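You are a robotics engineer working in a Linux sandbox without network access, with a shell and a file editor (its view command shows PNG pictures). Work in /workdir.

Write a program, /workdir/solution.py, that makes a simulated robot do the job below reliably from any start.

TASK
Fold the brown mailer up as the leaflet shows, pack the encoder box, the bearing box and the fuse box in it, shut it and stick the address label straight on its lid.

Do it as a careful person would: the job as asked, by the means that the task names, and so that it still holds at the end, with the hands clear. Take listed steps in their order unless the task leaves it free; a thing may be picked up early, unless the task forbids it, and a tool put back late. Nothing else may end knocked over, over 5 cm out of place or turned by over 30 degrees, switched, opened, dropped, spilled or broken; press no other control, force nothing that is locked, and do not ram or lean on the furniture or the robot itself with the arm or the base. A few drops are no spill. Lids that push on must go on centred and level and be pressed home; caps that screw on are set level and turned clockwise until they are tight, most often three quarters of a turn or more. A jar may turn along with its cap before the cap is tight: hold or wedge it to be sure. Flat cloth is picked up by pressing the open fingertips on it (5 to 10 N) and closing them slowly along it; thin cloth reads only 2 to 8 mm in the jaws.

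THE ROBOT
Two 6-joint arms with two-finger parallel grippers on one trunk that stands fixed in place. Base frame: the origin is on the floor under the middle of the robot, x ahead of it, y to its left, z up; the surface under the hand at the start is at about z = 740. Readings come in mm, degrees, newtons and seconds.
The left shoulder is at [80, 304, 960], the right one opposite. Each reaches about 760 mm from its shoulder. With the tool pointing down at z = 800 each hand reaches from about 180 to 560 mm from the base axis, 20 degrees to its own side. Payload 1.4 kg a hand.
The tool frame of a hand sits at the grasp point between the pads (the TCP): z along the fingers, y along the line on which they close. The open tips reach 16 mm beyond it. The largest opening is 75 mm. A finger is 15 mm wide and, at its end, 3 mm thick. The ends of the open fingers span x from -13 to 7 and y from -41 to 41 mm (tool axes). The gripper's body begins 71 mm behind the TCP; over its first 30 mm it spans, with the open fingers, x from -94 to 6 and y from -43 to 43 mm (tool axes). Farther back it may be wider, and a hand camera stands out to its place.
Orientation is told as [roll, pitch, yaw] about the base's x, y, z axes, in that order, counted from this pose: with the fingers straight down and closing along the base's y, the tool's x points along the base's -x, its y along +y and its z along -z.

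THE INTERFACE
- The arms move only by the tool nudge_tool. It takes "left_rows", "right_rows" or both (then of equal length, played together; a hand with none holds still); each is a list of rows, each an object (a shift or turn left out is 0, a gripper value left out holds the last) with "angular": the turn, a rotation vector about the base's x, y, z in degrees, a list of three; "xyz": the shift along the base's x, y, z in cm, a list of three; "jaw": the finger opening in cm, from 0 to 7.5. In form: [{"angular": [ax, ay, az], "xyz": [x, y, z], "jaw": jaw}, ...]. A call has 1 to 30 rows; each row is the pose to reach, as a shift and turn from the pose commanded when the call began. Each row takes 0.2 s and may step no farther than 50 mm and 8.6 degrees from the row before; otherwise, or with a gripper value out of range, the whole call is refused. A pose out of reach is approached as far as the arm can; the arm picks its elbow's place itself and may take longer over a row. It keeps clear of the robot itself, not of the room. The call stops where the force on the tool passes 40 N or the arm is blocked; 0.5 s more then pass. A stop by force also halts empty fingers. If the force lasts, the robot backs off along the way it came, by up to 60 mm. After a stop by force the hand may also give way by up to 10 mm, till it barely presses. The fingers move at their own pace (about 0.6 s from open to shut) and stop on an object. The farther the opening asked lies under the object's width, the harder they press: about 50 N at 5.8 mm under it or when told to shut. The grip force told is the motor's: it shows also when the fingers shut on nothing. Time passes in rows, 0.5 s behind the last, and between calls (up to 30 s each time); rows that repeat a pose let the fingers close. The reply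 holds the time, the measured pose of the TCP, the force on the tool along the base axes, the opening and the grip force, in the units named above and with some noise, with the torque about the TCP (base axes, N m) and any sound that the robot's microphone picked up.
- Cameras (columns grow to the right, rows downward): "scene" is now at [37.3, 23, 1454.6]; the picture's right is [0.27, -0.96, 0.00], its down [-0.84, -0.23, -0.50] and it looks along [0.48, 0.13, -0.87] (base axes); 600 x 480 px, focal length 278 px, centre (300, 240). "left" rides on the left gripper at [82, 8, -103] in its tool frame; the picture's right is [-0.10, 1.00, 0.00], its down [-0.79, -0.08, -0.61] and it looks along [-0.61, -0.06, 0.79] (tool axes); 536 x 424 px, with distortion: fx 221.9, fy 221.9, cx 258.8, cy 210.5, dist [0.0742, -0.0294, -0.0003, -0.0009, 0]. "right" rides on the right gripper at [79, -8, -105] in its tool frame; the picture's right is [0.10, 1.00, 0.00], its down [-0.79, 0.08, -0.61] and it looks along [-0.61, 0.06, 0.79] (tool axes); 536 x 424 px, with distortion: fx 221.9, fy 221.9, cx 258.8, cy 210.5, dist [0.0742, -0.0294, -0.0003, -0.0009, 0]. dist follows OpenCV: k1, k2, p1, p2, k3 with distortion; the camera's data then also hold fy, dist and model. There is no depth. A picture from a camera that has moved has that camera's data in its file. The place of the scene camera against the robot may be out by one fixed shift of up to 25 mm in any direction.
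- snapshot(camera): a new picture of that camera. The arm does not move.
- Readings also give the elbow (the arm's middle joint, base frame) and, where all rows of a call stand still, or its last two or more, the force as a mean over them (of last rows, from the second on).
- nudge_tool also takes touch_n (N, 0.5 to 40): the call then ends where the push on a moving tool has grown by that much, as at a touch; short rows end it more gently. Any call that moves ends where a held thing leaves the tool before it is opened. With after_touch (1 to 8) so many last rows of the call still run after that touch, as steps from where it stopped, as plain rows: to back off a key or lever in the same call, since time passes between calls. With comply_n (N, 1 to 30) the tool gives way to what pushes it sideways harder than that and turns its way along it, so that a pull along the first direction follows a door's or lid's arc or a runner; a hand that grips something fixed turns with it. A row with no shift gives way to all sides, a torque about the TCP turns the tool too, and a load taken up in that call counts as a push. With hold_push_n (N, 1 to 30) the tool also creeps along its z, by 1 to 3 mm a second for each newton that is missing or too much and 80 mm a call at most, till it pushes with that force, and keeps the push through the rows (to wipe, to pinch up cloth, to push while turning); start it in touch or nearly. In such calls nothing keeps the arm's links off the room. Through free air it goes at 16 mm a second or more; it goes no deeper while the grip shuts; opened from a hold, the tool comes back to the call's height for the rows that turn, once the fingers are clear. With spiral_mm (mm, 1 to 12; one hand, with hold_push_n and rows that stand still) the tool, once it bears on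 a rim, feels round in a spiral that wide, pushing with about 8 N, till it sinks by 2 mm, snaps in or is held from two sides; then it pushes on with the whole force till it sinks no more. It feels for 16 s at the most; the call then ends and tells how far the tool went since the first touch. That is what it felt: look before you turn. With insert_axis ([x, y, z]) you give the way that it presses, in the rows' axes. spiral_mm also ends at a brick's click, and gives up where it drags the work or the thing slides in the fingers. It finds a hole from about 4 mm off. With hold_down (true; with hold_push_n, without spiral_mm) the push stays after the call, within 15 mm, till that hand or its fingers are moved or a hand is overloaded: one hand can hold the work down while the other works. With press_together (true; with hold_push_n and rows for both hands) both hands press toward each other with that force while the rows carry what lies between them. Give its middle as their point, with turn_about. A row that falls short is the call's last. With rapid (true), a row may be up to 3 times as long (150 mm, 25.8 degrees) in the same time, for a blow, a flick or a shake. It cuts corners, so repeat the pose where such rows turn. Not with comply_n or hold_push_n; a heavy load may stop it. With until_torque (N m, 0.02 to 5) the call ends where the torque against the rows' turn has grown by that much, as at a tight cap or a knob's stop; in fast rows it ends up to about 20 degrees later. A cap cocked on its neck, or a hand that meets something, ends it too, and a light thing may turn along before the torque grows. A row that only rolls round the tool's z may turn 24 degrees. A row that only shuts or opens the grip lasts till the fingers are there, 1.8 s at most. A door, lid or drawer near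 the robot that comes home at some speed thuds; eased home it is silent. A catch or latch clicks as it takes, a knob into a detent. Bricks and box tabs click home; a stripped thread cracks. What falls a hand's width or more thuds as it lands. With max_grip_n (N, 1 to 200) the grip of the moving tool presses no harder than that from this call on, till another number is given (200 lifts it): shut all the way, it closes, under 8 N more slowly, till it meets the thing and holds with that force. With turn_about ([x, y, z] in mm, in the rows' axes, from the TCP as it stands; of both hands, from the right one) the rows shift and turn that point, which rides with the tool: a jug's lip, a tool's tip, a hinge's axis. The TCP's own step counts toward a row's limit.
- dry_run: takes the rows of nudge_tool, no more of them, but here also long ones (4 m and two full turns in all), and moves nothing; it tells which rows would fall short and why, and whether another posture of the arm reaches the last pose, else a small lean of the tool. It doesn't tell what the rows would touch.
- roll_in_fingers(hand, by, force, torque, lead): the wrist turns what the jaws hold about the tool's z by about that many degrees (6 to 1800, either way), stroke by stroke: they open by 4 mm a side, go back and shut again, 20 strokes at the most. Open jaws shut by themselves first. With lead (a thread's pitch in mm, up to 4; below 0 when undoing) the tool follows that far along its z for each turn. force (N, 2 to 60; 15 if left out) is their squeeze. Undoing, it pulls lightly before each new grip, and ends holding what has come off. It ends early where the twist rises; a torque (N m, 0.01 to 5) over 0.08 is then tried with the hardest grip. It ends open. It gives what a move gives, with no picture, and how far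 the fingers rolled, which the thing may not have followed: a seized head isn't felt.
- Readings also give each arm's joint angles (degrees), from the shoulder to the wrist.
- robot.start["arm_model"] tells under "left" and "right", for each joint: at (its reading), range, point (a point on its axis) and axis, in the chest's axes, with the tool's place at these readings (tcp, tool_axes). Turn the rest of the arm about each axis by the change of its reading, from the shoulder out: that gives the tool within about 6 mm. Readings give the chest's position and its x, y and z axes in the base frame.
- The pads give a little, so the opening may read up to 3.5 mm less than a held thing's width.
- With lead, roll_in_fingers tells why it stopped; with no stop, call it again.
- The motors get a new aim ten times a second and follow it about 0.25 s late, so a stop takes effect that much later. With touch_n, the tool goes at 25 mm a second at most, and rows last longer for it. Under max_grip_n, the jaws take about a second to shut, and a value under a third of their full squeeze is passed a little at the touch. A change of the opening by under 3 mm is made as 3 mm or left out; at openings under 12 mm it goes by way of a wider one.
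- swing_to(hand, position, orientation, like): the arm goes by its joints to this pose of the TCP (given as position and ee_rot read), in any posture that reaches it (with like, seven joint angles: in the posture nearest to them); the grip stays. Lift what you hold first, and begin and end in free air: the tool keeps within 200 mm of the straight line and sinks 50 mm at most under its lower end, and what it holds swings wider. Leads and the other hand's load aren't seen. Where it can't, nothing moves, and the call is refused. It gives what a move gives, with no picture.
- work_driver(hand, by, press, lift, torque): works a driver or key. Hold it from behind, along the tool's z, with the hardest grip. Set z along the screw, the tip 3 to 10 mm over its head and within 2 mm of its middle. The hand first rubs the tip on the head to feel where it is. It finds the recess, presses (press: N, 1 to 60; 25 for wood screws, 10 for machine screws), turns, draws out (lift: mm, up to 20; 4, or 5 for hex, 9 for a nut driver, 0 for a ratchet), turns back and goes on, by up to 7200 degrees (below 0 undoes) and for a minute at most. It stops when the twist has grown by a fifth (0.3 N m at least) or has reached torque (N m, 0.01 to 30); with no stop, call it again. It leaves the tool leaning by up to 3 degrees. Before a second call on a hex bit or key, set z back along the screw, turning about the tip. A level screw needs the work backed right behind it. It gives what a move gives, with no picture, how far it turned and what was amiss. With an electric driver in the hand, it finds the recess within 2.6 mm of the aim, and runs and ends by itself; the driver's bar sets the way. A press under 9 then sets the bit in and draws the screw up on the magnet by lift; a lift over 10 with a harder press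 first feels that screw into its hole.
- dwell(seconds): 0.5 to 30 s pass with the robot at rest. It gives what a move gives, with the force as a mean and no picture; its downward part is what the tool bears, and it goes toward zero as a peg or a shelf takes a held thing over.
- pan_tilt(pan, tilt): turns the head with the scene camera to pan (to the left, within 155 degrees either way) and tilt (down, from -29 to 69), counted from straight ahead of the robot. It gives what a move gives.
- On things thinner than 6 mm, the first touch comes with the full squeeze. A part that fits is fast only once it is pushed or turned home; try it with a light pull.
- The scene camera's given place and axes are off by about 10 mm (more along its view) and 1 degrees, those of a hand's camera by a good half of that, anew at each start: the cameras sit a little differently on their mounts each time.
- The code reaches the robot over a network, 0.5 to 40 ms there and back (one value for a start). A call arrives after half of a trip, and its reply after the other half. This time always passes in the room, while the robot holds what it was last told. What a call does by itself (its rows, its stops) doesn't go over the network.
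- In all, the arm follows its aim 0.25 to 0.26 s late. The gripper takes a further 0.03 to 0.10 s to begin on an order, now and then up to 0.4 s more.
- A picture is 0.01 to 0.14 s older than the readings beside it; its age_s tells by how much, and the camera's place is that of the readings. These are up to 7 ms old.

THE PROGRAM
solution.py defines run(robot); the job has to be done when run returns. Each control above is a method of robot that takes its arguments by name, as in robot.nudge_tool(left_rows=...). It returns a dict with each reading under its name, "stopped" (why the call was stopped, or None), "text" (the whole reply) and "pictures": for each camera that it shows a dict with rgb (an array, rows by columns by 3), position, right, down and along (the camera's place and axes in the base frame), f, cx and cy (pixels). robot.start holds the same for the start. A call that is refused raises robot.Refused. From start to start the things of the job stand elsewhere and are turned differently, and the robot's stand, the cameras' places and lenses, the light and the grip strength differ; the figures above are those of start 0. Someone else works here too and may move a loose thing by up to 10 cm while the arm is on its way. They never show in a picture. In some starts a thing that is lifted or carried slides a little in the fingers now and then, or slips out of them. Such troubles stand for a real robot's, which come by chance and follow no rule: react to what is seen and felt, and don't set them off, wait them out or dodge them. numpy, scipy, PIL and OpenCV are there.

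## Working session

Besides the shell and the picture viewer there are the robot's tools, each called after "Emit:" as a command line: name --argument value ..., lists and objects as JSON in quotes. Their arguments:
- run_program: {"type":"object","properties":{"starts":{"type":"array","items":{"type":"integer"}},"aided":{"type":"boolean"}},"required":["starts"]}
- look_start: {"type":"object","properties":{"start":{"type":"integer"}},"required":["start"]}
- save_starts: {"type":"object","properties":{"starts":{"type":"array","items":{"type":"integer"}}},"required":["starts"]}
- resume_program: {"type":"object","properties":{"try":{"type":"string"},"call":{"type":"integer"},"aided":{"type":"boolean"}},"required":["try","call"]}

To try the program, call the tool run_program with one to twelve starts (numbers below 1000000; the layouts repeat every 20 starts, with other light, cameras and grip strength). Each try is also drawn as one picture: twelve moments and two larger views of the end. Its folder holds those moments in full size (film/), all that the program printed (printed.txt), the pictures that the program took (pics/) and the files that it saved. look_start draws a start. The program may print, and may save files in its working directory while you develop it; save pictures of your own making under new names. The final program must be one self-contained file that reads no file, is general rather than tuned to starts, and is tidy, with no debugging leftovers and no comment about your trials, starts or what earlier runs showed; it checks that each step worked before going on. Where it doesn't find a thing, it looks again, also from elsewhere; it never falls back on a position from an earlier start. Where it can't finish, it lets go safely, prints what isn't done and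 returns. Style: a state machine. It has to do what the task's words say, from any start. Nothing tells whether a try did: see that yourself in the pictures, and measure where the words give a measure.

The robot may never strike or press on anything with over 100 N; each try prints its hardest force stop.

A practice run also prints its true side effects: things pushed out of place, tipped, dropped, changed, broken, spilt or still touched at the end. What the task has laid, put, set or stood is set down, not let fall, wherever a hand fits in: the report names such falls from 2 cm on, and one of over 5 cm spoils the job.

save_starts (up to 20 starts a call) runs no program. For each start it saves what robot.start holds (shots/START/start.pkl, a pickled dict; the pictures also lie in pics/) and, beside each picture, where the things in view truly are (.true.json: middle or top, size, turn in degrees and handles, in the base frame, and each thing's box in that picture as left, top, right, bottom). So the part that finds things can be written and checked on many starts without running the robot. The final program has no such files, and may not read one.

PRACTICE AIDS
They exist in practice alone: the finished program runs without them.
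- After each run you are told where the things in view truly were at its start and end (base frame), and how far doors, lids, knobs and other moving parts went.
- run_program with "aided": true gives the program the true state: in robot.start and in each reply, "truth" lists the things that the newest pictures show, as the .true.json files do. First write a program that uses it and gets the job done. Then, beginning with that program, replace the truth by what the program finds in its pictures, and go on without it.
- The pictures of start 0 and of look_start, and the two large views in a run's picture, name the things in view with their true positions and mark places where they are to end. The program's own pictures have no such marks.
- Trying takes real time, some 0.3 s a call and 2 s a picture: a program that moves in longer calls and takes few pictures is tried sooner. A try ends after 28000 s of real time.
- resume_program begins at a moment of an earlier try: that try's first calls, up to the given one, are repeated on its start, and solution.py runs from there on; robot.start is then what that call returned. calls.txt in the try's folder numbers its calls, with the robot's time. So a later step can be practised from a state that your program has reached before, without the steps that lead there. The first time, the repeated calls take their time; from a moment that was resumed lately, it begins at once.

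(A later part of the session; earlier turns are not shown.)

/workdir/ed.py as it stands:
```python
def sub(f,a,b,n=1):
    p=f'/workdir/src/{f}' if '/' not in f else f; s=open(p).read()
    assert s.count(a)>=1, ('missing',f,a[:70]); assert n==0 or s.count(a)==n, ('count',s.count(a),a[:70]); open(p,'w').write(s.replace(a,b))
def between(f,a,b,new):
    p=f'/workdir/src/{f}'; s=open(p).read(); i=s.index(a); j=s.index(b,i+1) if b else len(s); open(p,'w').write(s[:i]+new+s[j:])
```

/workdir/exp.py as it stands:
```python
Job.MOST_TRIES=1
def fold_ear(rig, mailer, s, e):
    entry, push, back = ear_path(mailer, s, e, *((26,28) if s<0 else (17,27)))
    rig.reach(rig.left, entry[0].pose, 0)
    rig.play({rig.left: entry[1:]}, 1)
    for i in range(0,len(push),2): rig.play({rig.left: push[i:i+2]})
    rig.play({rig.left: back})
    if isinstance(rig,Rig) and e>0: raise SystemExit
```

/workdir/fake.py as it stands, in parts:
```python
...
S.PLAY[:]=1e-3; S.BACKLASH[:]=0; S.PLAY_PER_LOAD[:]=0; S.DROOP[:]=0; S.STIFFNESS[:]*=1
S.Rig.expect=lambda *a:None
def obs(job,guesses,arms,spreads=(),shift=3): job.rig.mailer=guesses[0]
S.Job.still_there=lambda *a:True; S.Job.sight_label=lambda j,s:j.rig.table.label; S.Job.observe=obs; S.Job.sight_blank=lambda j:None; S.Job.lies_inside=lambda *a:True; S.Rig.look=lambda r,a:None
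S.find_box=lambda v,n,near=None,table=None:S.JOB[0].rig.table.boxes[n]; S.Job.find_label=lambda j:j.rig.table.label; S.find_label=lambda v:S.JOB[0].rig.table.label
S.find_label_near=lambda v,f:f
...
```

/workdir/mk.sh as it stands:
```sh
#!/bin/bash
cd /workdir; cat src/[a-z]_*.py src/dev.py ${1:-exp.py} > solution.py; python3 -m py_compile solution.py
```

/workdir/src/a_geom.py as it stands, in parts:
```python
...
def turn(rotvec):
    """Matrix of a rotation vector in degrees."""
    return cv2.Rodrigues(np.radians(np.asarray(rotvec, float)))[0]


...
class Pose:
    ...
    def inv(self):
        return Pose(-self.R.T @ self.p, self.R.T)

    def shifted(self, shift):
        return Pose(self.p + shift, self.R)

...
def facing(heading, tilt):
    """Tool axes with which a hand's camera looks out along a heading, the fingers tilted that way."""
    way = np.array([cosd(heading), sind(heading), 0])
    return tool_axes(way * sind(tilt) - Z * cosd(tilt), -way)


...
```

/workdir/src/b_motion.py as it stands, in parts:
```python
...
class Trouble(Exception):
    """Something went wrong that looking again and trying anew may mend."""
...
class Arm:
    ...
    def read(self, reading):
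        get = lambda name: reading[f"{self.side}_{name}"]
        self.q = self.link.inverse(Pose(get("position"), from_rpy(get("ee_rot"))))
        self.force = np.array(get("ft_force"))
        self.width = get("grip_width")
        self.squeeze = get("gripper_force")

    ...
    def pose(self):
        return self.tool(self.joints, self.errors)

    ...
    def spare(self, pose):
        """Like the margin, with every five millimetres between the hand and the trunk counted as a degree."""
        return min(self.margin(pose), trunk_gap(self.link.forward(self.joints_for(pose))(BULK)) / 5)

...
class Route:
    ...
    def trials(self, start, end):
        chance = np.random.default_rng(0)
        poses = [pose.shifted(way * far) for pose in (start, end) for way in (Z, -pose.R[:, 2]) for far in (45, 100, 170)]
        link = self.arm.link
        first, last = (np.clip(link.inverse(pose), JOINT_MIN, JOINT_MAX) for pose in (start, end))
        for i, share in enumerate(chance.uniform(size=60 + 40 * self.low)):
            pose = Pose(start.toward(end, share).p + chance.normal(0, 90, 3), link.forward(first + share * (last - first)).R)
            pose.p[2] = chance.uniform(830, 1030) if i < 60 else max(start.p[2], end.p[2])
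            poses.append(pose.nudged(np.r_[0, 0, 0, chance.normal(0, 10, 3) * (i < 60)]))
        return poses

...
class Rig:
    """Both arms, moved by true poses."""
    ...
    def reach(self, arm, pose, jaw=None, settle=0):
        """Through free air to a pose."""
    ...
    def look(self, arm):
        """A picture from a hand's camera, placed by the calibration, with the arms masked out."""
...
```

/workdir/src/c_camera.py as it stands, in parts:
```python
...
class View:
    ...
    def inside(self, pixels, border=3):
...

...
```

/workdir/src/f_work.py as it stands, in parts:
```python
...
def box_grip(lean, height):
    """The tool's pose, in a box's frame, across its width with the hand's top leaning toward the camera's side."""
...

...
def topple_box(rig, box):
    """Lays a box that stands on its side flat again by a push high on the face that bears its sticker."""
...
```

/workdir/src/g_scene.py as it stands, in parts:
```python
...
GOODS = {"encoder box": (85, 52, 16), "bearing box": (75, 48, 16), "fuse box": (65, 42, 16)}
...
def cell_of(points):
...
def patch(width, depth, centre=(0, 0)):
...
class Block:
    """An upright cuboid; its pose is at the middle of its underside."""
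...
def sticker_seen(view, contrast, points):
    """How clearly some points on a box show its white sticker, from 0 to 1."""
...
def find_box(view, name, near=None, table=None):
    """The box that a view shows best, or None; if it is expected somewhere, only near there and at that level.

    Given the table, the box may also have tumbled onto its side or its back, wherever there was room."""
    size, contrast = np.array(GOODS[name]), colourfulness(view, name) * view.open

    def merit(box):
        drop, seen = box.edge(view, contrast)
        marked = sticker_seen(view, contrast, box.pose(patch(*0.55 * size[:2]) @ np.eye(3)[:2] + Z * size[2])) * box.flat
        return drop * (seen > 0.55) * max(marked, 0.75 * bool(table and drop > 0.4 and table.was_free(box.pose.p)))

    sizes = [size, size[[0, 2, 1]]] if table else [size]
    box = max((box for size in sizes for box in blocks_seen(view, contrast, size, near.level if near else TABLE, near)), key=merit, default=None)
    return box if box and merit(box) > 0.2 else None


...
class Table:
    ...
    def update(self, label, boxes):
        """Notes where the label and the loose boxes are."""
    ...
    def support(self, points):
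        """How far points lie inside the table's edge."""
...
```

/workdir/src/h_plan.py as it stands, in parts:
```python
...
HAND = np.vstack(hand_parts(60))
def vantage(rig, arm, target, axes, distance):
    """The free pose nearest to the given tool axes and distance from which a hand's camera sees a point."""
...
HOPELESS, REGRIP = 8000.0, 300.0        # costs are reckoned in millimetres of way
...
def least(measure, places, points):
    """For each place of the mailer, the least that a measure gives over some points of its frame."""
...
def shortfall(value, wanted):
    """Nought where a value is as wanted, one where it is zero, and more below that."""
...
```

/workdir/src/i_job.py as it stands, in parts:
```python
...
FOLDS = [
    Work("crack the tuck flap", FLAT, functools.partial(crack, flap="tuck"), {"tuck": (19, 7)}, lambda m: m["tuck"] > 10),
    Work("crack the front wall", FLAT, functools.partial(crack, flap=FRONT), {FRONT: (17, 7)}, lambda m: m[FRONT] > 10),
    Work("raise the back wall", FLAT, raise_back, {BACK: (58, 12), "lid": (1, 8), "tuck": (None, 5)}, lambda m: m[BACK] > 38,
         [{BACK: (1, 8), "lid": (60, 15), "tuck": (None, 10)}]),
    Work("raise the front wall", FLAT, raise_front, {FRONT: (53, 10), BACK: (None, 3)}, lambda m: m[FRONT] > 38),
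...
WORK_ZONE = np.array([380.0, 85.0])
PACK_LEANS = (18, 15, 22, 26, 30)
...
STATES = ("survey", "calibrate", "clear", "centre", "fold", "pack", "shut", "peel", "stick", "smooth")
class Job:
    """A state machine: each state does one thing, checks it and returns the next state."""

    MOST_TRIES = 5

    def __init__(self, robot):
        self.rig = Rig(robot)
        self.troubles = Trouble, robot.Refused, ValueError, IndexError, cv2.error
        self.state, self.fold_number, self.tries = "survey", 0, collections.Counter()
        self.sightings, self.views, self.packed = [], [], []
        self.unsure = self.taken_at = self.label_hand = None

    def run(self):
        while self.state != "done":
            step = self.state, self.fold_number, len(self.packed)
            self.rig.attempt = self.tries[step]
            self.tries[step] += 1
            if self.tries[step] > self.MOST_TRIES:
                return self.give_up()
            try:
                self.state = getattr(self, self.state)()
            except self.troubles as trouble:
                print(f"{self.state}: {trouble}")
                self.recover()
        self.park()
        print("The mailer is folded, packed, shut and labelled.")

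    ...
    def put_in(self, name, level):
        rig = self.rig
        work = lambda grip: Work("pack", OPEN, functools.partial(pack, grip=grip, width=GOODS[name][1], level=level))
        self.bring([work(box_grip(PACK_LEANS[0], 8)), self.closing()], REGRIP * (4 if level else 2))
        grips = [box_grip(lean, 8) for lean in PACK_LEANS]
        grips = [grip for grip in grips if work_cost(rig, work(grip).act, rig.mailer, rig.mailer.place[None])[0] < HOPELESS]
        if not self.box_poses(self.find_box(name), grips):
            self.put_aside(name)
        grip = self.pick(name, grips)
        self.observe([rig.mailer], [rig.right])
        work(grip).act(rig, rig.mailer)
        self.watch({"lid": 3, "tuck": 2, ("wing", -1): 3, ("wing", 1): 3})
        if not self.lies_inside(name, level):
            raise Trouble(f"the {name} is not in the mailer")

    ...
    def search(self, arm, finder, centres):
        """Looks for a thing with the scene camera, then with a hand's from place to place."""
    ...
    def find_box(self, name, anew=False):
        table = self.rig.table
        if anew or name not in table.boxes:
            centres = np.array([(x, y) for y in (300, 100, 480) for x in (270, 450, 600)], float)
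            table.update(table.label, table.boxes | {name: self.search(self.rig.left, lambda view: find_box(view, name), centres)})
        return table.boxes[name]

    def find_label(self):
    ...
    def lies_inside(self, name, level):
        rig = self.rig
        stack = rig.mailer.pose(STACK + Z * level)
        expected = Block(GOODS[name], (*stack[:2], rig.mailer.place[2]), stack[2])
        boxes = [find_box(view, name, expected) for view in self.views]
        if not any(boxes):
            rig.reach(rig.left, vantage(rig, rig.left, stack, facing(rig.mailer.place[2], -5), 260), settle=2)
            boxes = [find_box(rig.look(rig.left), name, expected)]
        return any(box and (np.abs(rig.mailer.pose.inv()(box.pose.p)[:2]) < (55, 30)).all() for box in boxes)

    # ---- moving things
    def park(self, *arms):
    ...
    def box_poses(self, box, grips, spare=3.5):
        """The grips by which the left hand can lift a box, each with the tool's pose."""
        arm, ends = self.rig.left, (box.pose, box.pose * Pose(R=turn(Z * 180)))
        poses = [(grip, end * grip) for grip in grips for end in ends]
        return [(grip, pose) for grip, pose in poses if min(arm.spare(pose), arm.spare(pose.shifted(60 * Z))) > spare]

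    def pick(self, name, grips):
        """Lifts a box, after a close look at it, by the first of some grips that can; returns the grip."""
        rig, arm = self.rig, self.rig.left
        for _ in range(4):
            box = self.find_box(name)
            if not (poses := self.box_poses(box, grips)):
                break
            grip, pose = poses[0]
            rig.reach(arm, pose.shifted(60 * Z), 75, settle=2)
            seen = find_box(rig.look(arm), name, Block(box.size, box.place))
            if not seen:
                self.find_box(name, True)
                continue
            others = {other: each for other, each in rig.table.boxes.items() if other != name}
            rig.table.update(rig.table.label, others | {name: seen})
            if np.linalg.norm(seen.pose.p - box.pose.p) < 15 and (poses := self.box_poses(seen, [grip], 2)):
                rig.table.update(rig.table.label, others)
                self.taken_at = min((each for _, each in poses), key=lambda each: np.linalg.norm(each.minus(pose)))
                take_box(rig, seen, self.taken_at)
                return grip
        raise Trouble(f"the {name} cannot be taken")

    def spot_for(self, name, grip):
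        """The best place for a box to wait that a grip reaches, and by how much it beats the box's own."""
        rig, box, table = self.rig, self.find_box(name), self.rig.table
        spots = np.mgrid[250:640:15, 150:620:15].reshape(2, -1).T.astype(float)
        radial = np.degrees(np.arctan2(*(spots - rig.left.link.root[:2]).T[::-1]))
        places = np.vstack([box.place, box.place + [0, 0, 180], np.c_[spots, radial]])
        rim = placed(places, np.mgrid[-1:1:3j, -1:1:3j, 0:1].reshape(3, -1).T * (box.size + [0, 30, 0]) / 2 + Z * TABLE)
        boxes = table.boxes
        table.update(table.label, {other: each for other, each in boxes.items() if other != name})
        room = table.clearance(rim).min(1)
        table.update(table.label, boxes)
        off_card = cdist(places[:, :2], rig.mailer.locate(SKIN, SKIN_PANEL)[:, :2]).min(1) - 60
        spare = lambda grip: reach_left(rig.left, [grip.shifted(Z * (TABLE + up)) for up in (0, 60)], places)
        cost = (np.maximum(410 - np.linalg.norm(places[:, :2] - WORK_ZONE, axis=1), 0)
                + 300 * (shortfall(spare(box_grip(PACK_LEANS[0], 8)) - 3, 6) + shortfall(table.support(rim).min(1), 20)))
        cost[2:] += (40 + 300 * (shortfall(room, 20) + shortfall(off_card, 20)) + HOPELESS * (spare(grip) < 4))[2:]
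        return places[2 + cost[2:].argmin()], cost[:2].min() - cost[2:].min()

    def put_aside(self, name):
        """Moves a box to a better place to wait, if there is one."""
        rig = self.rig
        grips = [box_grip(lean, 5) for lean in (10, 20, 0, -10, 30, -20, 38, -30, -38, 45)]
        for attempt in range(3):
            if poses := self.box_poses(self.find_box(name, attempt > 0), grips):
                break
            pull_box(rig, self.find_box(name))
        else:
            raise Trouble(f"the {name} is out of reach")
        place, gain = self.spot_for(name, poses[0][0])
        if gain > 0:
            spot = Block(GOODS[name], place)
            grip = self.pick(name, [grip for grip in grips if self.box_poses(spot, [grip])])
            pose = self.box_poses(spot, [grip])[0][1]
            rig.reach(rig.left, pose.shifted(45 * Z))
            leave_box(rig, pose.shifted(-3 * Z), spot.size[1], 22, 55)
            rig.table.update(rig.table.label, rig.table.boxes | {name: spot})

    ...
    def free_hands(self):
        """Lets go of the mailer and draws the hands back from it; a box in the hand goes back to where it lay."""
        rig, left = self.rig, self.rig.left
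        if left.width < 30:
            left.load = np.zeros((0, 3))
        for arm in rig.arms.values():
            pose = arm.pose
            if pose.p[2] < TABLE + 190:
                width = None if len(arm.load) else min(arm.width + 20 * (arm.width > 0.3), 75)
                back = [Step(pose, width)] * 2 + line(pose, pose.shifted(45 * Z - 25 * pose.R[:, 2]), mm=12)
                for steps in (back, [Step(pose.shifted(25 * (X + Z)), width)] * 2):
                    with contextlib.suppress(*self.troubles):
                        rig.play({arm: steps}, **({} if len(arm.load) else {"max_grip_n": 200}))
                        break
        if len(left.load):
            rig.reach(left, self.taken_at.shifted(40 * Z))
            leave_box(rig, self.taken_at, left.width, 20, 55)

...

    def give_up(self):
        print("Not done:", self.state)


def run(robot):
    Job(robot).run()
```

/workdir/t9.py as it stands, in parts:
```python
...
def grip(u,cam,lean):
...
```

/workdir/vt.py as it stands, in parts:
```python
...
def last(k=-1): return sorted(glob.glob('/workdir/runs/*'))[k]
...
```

```bash
cd /workdir && python3 - <<'E'
from ed import *
sub('b_motion.py',"60 + 40 * self.low","60 + 24 * self.low")
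sub('g_scene.py','''    return box if box and merit(box) > 0.2 else None
''','''    if not box or merit(box) < 0.2:
        return None
    if box.flat:
        return box
    side = np.sign(box.pose.inv()(view.pose.p)[1])
    face = box.pose(patch(*0.55 * size[:2], (0, size[1] / 2)) @ [X, Z] + side * size[2] / 2 * Y)
    return Block(box.size, box.place + [0, 0, 180 * ((sticker_seen(view, contrast, face) > 0.6) != (side > 0))], box.level)
''')
sub('g_scene.py','''    Given the table, the box may also have tumbled onto its side or its back, wherever there was room."""''',
'''    Given the table, the box may also have tumbled, wherever there was room; on its side, its y points out of its sticker."""''')
sub('i_job.py','''            table.update(table.label, table.boxes | {name: self.search(self.rig.left, lambda view: find_box(view, name), centres)})
        return table.boxes[name]
''','''            finder = lambda view: find_box(view, name, None, table if name in self.handled else None)
            table.update(table.label, table.boxes | {name: self.search(self.rig.left, finder, centres)})
        return table.boxes[name]

    def flat_box(self, name, anew=False):
        """A box, laid flat first if it has tumbled."""
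        rig, box = self.rig, self.find_box(name, anew)
        for _ in range(3):
            if box.flat:
                return box
            heading = np.degrees(np.arctan2(*(box.pose.p - rig.left.link.root)[1::-1]))
            rig.reach(rig.left, vantage(rig, rig.left, box.pose.p, facing(heading, 5), 240), 0, settle=2)
            box = find_box(rig.look(rig.left), name, Block(box.size, box.place), rig.table) or box
            if not box.flat:
                topple_box(rig, Block(box.size, box.place))
                box = self.find_box(name, True)
        raise Trouble(f"the {name} does not lie flat")
''')
sub('i_job.py',"self.sightings, self.views, self.packed = [], [], []","self.sightings, self.views, self.packed, self.handled = [], [], [], set()")
sub('i_job.py',"if not self.box_poses(self.find_box(name), grips):","if not self.box_poses(self.flat_box(name), grips):")
sub('i_job.py','''            box = self.find_box(name)
            if not (poses := self.box_poses(box, grips)):''','''            box = self.flat_box(name)
            if not (poses := self.box_poses(box, grips)):''')
sub('i_job.py','''            seen = find_box(rig.look(arm), name, Block(box.size, box.place))
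''','''            seen = find_box(rig.look(arm), name, Block(box.size, box.place), rig.table if name in self.handled else None)
''')
sub('i_job.py','''            if np.linalg.norm(seen.pose.p - box.pose.p) < 15 and (poses := self.box_poses(seen, [grip], 2)):
                rig.table.update(rig.table.label, others)
''','''            if seen.flat and np.linalg.norm(seen.pose.p - box.pose.p) < 15 and (poses := self.box_poses(seen, [grip], 2)):
                rig.table.update(rig.table.label, others)
                self.handled.add(name)
''')
sub('i_job.py',"if poses := self.box_poses(self.find_box(name, attempt > 0), grips):","if poses := self.box_poses(self.flat_box(name, attempt > 0), grips):")
sub('i_job.py','''        return [(grip, pose) for grip, pose in poses if min(arm.spare(pose), arm.spare(pose.shifted(60 * Z))) > spare]
''','''        poses = [(grip, pose) for grip, pose in poses if min(arm.spare(pose), arm.spare(pose.shifted(60 * Z))) > spare]
        return sorted(poses, key=lambda each: self.rig.table.clutter[cell_of(each[1](HAND))].min() < 0)
''')
sub('i_job.py','''        """The grips by which the left hand can lift a box, each with the tool's pose."""''','''        """The grips by which the left hand can lift a box, each with the tool's pose; those over other things come last."""''')
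sub('i_job.py','''        cost = (np.maximum(410 - np.linalg.norm(places[:, :2] - WORK_ZONE, axis=1), 0)
                + 300 * (shortfall(spare(box_grip(PACK_LEANS[0], 8)) - 3, 6) + shortfall(table.support(rim).min(1), 20)))
        cost[2:] += (40 + 300 * (shortfall(room, 20) + shortfall(off_card, 20)) + HOPELESS * (spare(grip) < 4))[2:]
''','''        crowding = lambda grip: shortfall(least(lambda points: table.clutter[cell_of(points)], places, grip(HAND)), 20)
        packing = box_grip(PACK_LEANS[0], 8)
        cost = (np.maximum(410 - np.linalg.norm(places[:, :2] - WORK_ZONE, axis=1), 0) + 50 * np.minimum(crowding(packing), 3)
                + 300 * (shortfall(spare(packing) - 3, 6) + shortfall(table.support(rim).min(1), 20)))
        cost[2:] += (40 + 300 * (shortfall(room, 20) + shortfall(off_card, 20) + crowding(grip)) + HOPELESS * (spare(grip) < 4))[2:]
''')
sub('i_job.py','''        boxes = [find_box(view, name, expected) for view in self.views]
        if not any(boxes):
            rig.reach(rig.left, vantage(rig, rig.left, stack, facing(rig.mailer.place[2], -5), 260), settle=2)
            boxes = [find_box(rig.look(rig.left), name, expected)]
        return any(box and (np.abs(rig.mailer.pose.inv()(box.pose.p)[:2]) < (55, 30)).all() for box in boxes)
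''','''        inside = lambda box: box and (np.abs(rig.mailer.pose.inv()(box.pose.p)[:2]) < (60, 38)).all()
        if any(inside(find_box(view, name, expected)) for view in self.views):
            return True
        rig.reach(rig.left, vantage(rig, rig.left, stack, facing(rig.mailer.place[2], -5), 260), settle=2)
        return inside(find_box(rig.look(rig.left), name, expected, rig.table))
''')
sub('i_job.py','''    def give_up(self):
        print("Not done:", self.state)
''','''    def give_up(self):
        """Leaves the hands clear and tells what is left to do."""
        with contextlib.suppress(*self.troubles):
            self.free_hands()
            self.park()
        left = [work.name for work in FOLDS[self.fold_number:]] + [f"pack the {name}" for name in GOODS if name not in self.packed]
        left += ["shut the lid"] * (STATES.index(self.state) <= STATES.index("shut")) + ["stick the label on"]
        print(f"Gave up in the state '{self.state}'. Not done: {', '.join(left)}.")
''')
sub('i_job.py',"MOST_TRIES = 5","MOST_TRIES = 8")
sub('i_job.py',"        self.park()\n        print(\"The mailer is folded","        with contextlib.suppress(*self.troubles):\n            self.park()\n        print(\"The mailer is folded")
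sub('./fake.py',"S.find_box=lambda v,n,level=0,near=None:","S.find_box=lambda v,n,near=None,table=None:") if 'level=0' in open('fake.py').read() else None
sub('./fake.py',"S.Rig.expect=lambda *a:None","S.Rig.expect=S.Rig.expect_at=lambda *a:None")
E
echo 'Job.MOST_TRIES=4' > exp.py; ./mk.sh; cat fk.sh; python3 t29.py | grep -v true; time ./fk.sh 3 1
```

```text
#!/bin/bash
cd /workdir; A=(); B=(); i=0; for s in "$@"; do if ((i++%2)); then B+=($s); else A+=($s); fi; done
(timeout 570 python3 fake.py ${A[@]} > v/f1.txt 2>&1 & timeout 570 python3 fake.py ${B[@]} > v/f2.txt 2>&1; wait); cat v/f1.txt v/f2.txt | grep -v '^The m'; for s in "$@"; do grep 'WAY\|LOW\|ROUTE\|TROUB' v/fake$s.txt | sed 's/array//; s/  */ /g' | awk -v s=$s '/WAY/{split($0,a," "); if (a[6]+0<400) next} {print s": "$0}' | cut -c1-150; done
577 [75. 48. 16.] [361.8 487.3 101.4] 740.0 (np.float32(0.47620082), np.float32(1.0)) 0.0669565200805664
584 [75. 48. 16.] [374.7 470.7  35.6] 742.4239056506311 (np.float32(0.4932797), np.float32(1.0)) 0.08229398727416992
594 [75. 16. 48.] [376.7 462.5 224.4] 740.0 (np.float32(0.489426), np.float32(1.0)) 0.04368853569030762
601 [75. 16. 48.] [383.5 465.1  33.3] 731.8274376890788 (np.float32(0.77161986), np.float32(1.0)) 0.0441431999206543
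605 [75. 16. 48.] [383.3 465.2  33.3] 731.8277545407541 (np.float32(0.77917355), np.float32(1.0)) 0.04798245429992676
3 done 13 t=893 cpu=27 calls=430 ways 8 LOW 0 ROUTE 0
Traceback (most recent call last):
  File "/workdir/fake.py", line 32, in <module>
    try: job.run()
         ~~~~~~~^^
  File "/workdir/solution.py", line 2168, in run
    self.state = getattr(self, self.state)()
                 ~~~~~~~~~~~~~~~~~~~~~~~~~^^
  File "/workdir/solution.py", line 2715, in <lambda>
    old=getattr(cls,name); setattr(cls,name,lambda self,*a,**k:f(old,self,*a,**k))
                                                               ~^^^^^^^^^^^^^^^^^
  File "/workdir/solution.py", line 2778, in _
    try: return old(job)
                ~~~^^^^^
  File "/workdir/solution.py", line 2200, in clear
    self.put_aside(name)
    ~~~~~~~~~~~~~~^^^^^^
  File "/workdir/solution.py", line 2560, in put_aside
    if poses := self.box_poses(self.flat_box(name, attempt > 0), grips):
                               ~~~~~~~~~~~~~^^^^^^^^^^^^^^^^^^^
  File "/workdir/solution.py", line 2396, in flat_box
    rig, box = self.rig, self.find_box(name, anew)
                         ~~~~~~~~~~~~~^^^^^^^^^^^^
  File "/workdir/solution.py", line 2391, in find_box
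    table.update(table.label, table.boxes | {name: self.search(self.rig.left, finder, centres)})
                                                   ~~~~~~~~~~~^^^^^^^^^^^^^^^^^^^^^^^^^^^^^^^^
  File "/workdir/solution.py", line 2377, in search
    if found := finder(rig.overview()):
                       ~~~~~~~~~~~~^^
  File "/workdir/solution.py", line 2715, in <lambda>
    old=getattr(cls,name); setattr(cls,name,lambda self,*a,**k:f(old,self,*a,**k))
                                                               ~^^^^^^^^^^^^^^^^^
  File "/workdir/solution.py", line 2737, in _
    v=old(rig); v.pic=f'{rig.robot.n}_scene'; v.white=rig.white; return v
  File "/workdir/solution.py", line 536, in overview
    view = View(self.robot.snapshot(camera="scene")["pictures"]["scene"], self.white)
                ^^^^^^^^^^^^^^^^^^^
  File "/workdir/solution.py", line 2654, in __getattr__
    f=getattr(s._r,name)
AttributeError: 'Fake' object has no attribute 'snapshot'
real	0m27.097s
user	0m28.763s
sys	0m0.524s
```

```bash
cd /workdir && python3 - <<'E'
from ed import *
sub('i_job.py',"            rig.reach(rig.left, vantage(rig, rig.left, box.pose.p, facing(heading, 5), 240), 0, settle=2)\n",
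"            axes = turn(28 * box.pose.R[:, 0]) @ facing(heading, 5)\n            rig.reach(rig.left, vantage(rig, rig.left, box.pose.p, axes, 240), 75, settle=2)\n")
E
./mk.sh; cp -r src old/src_158
```

```text
(no output)
```

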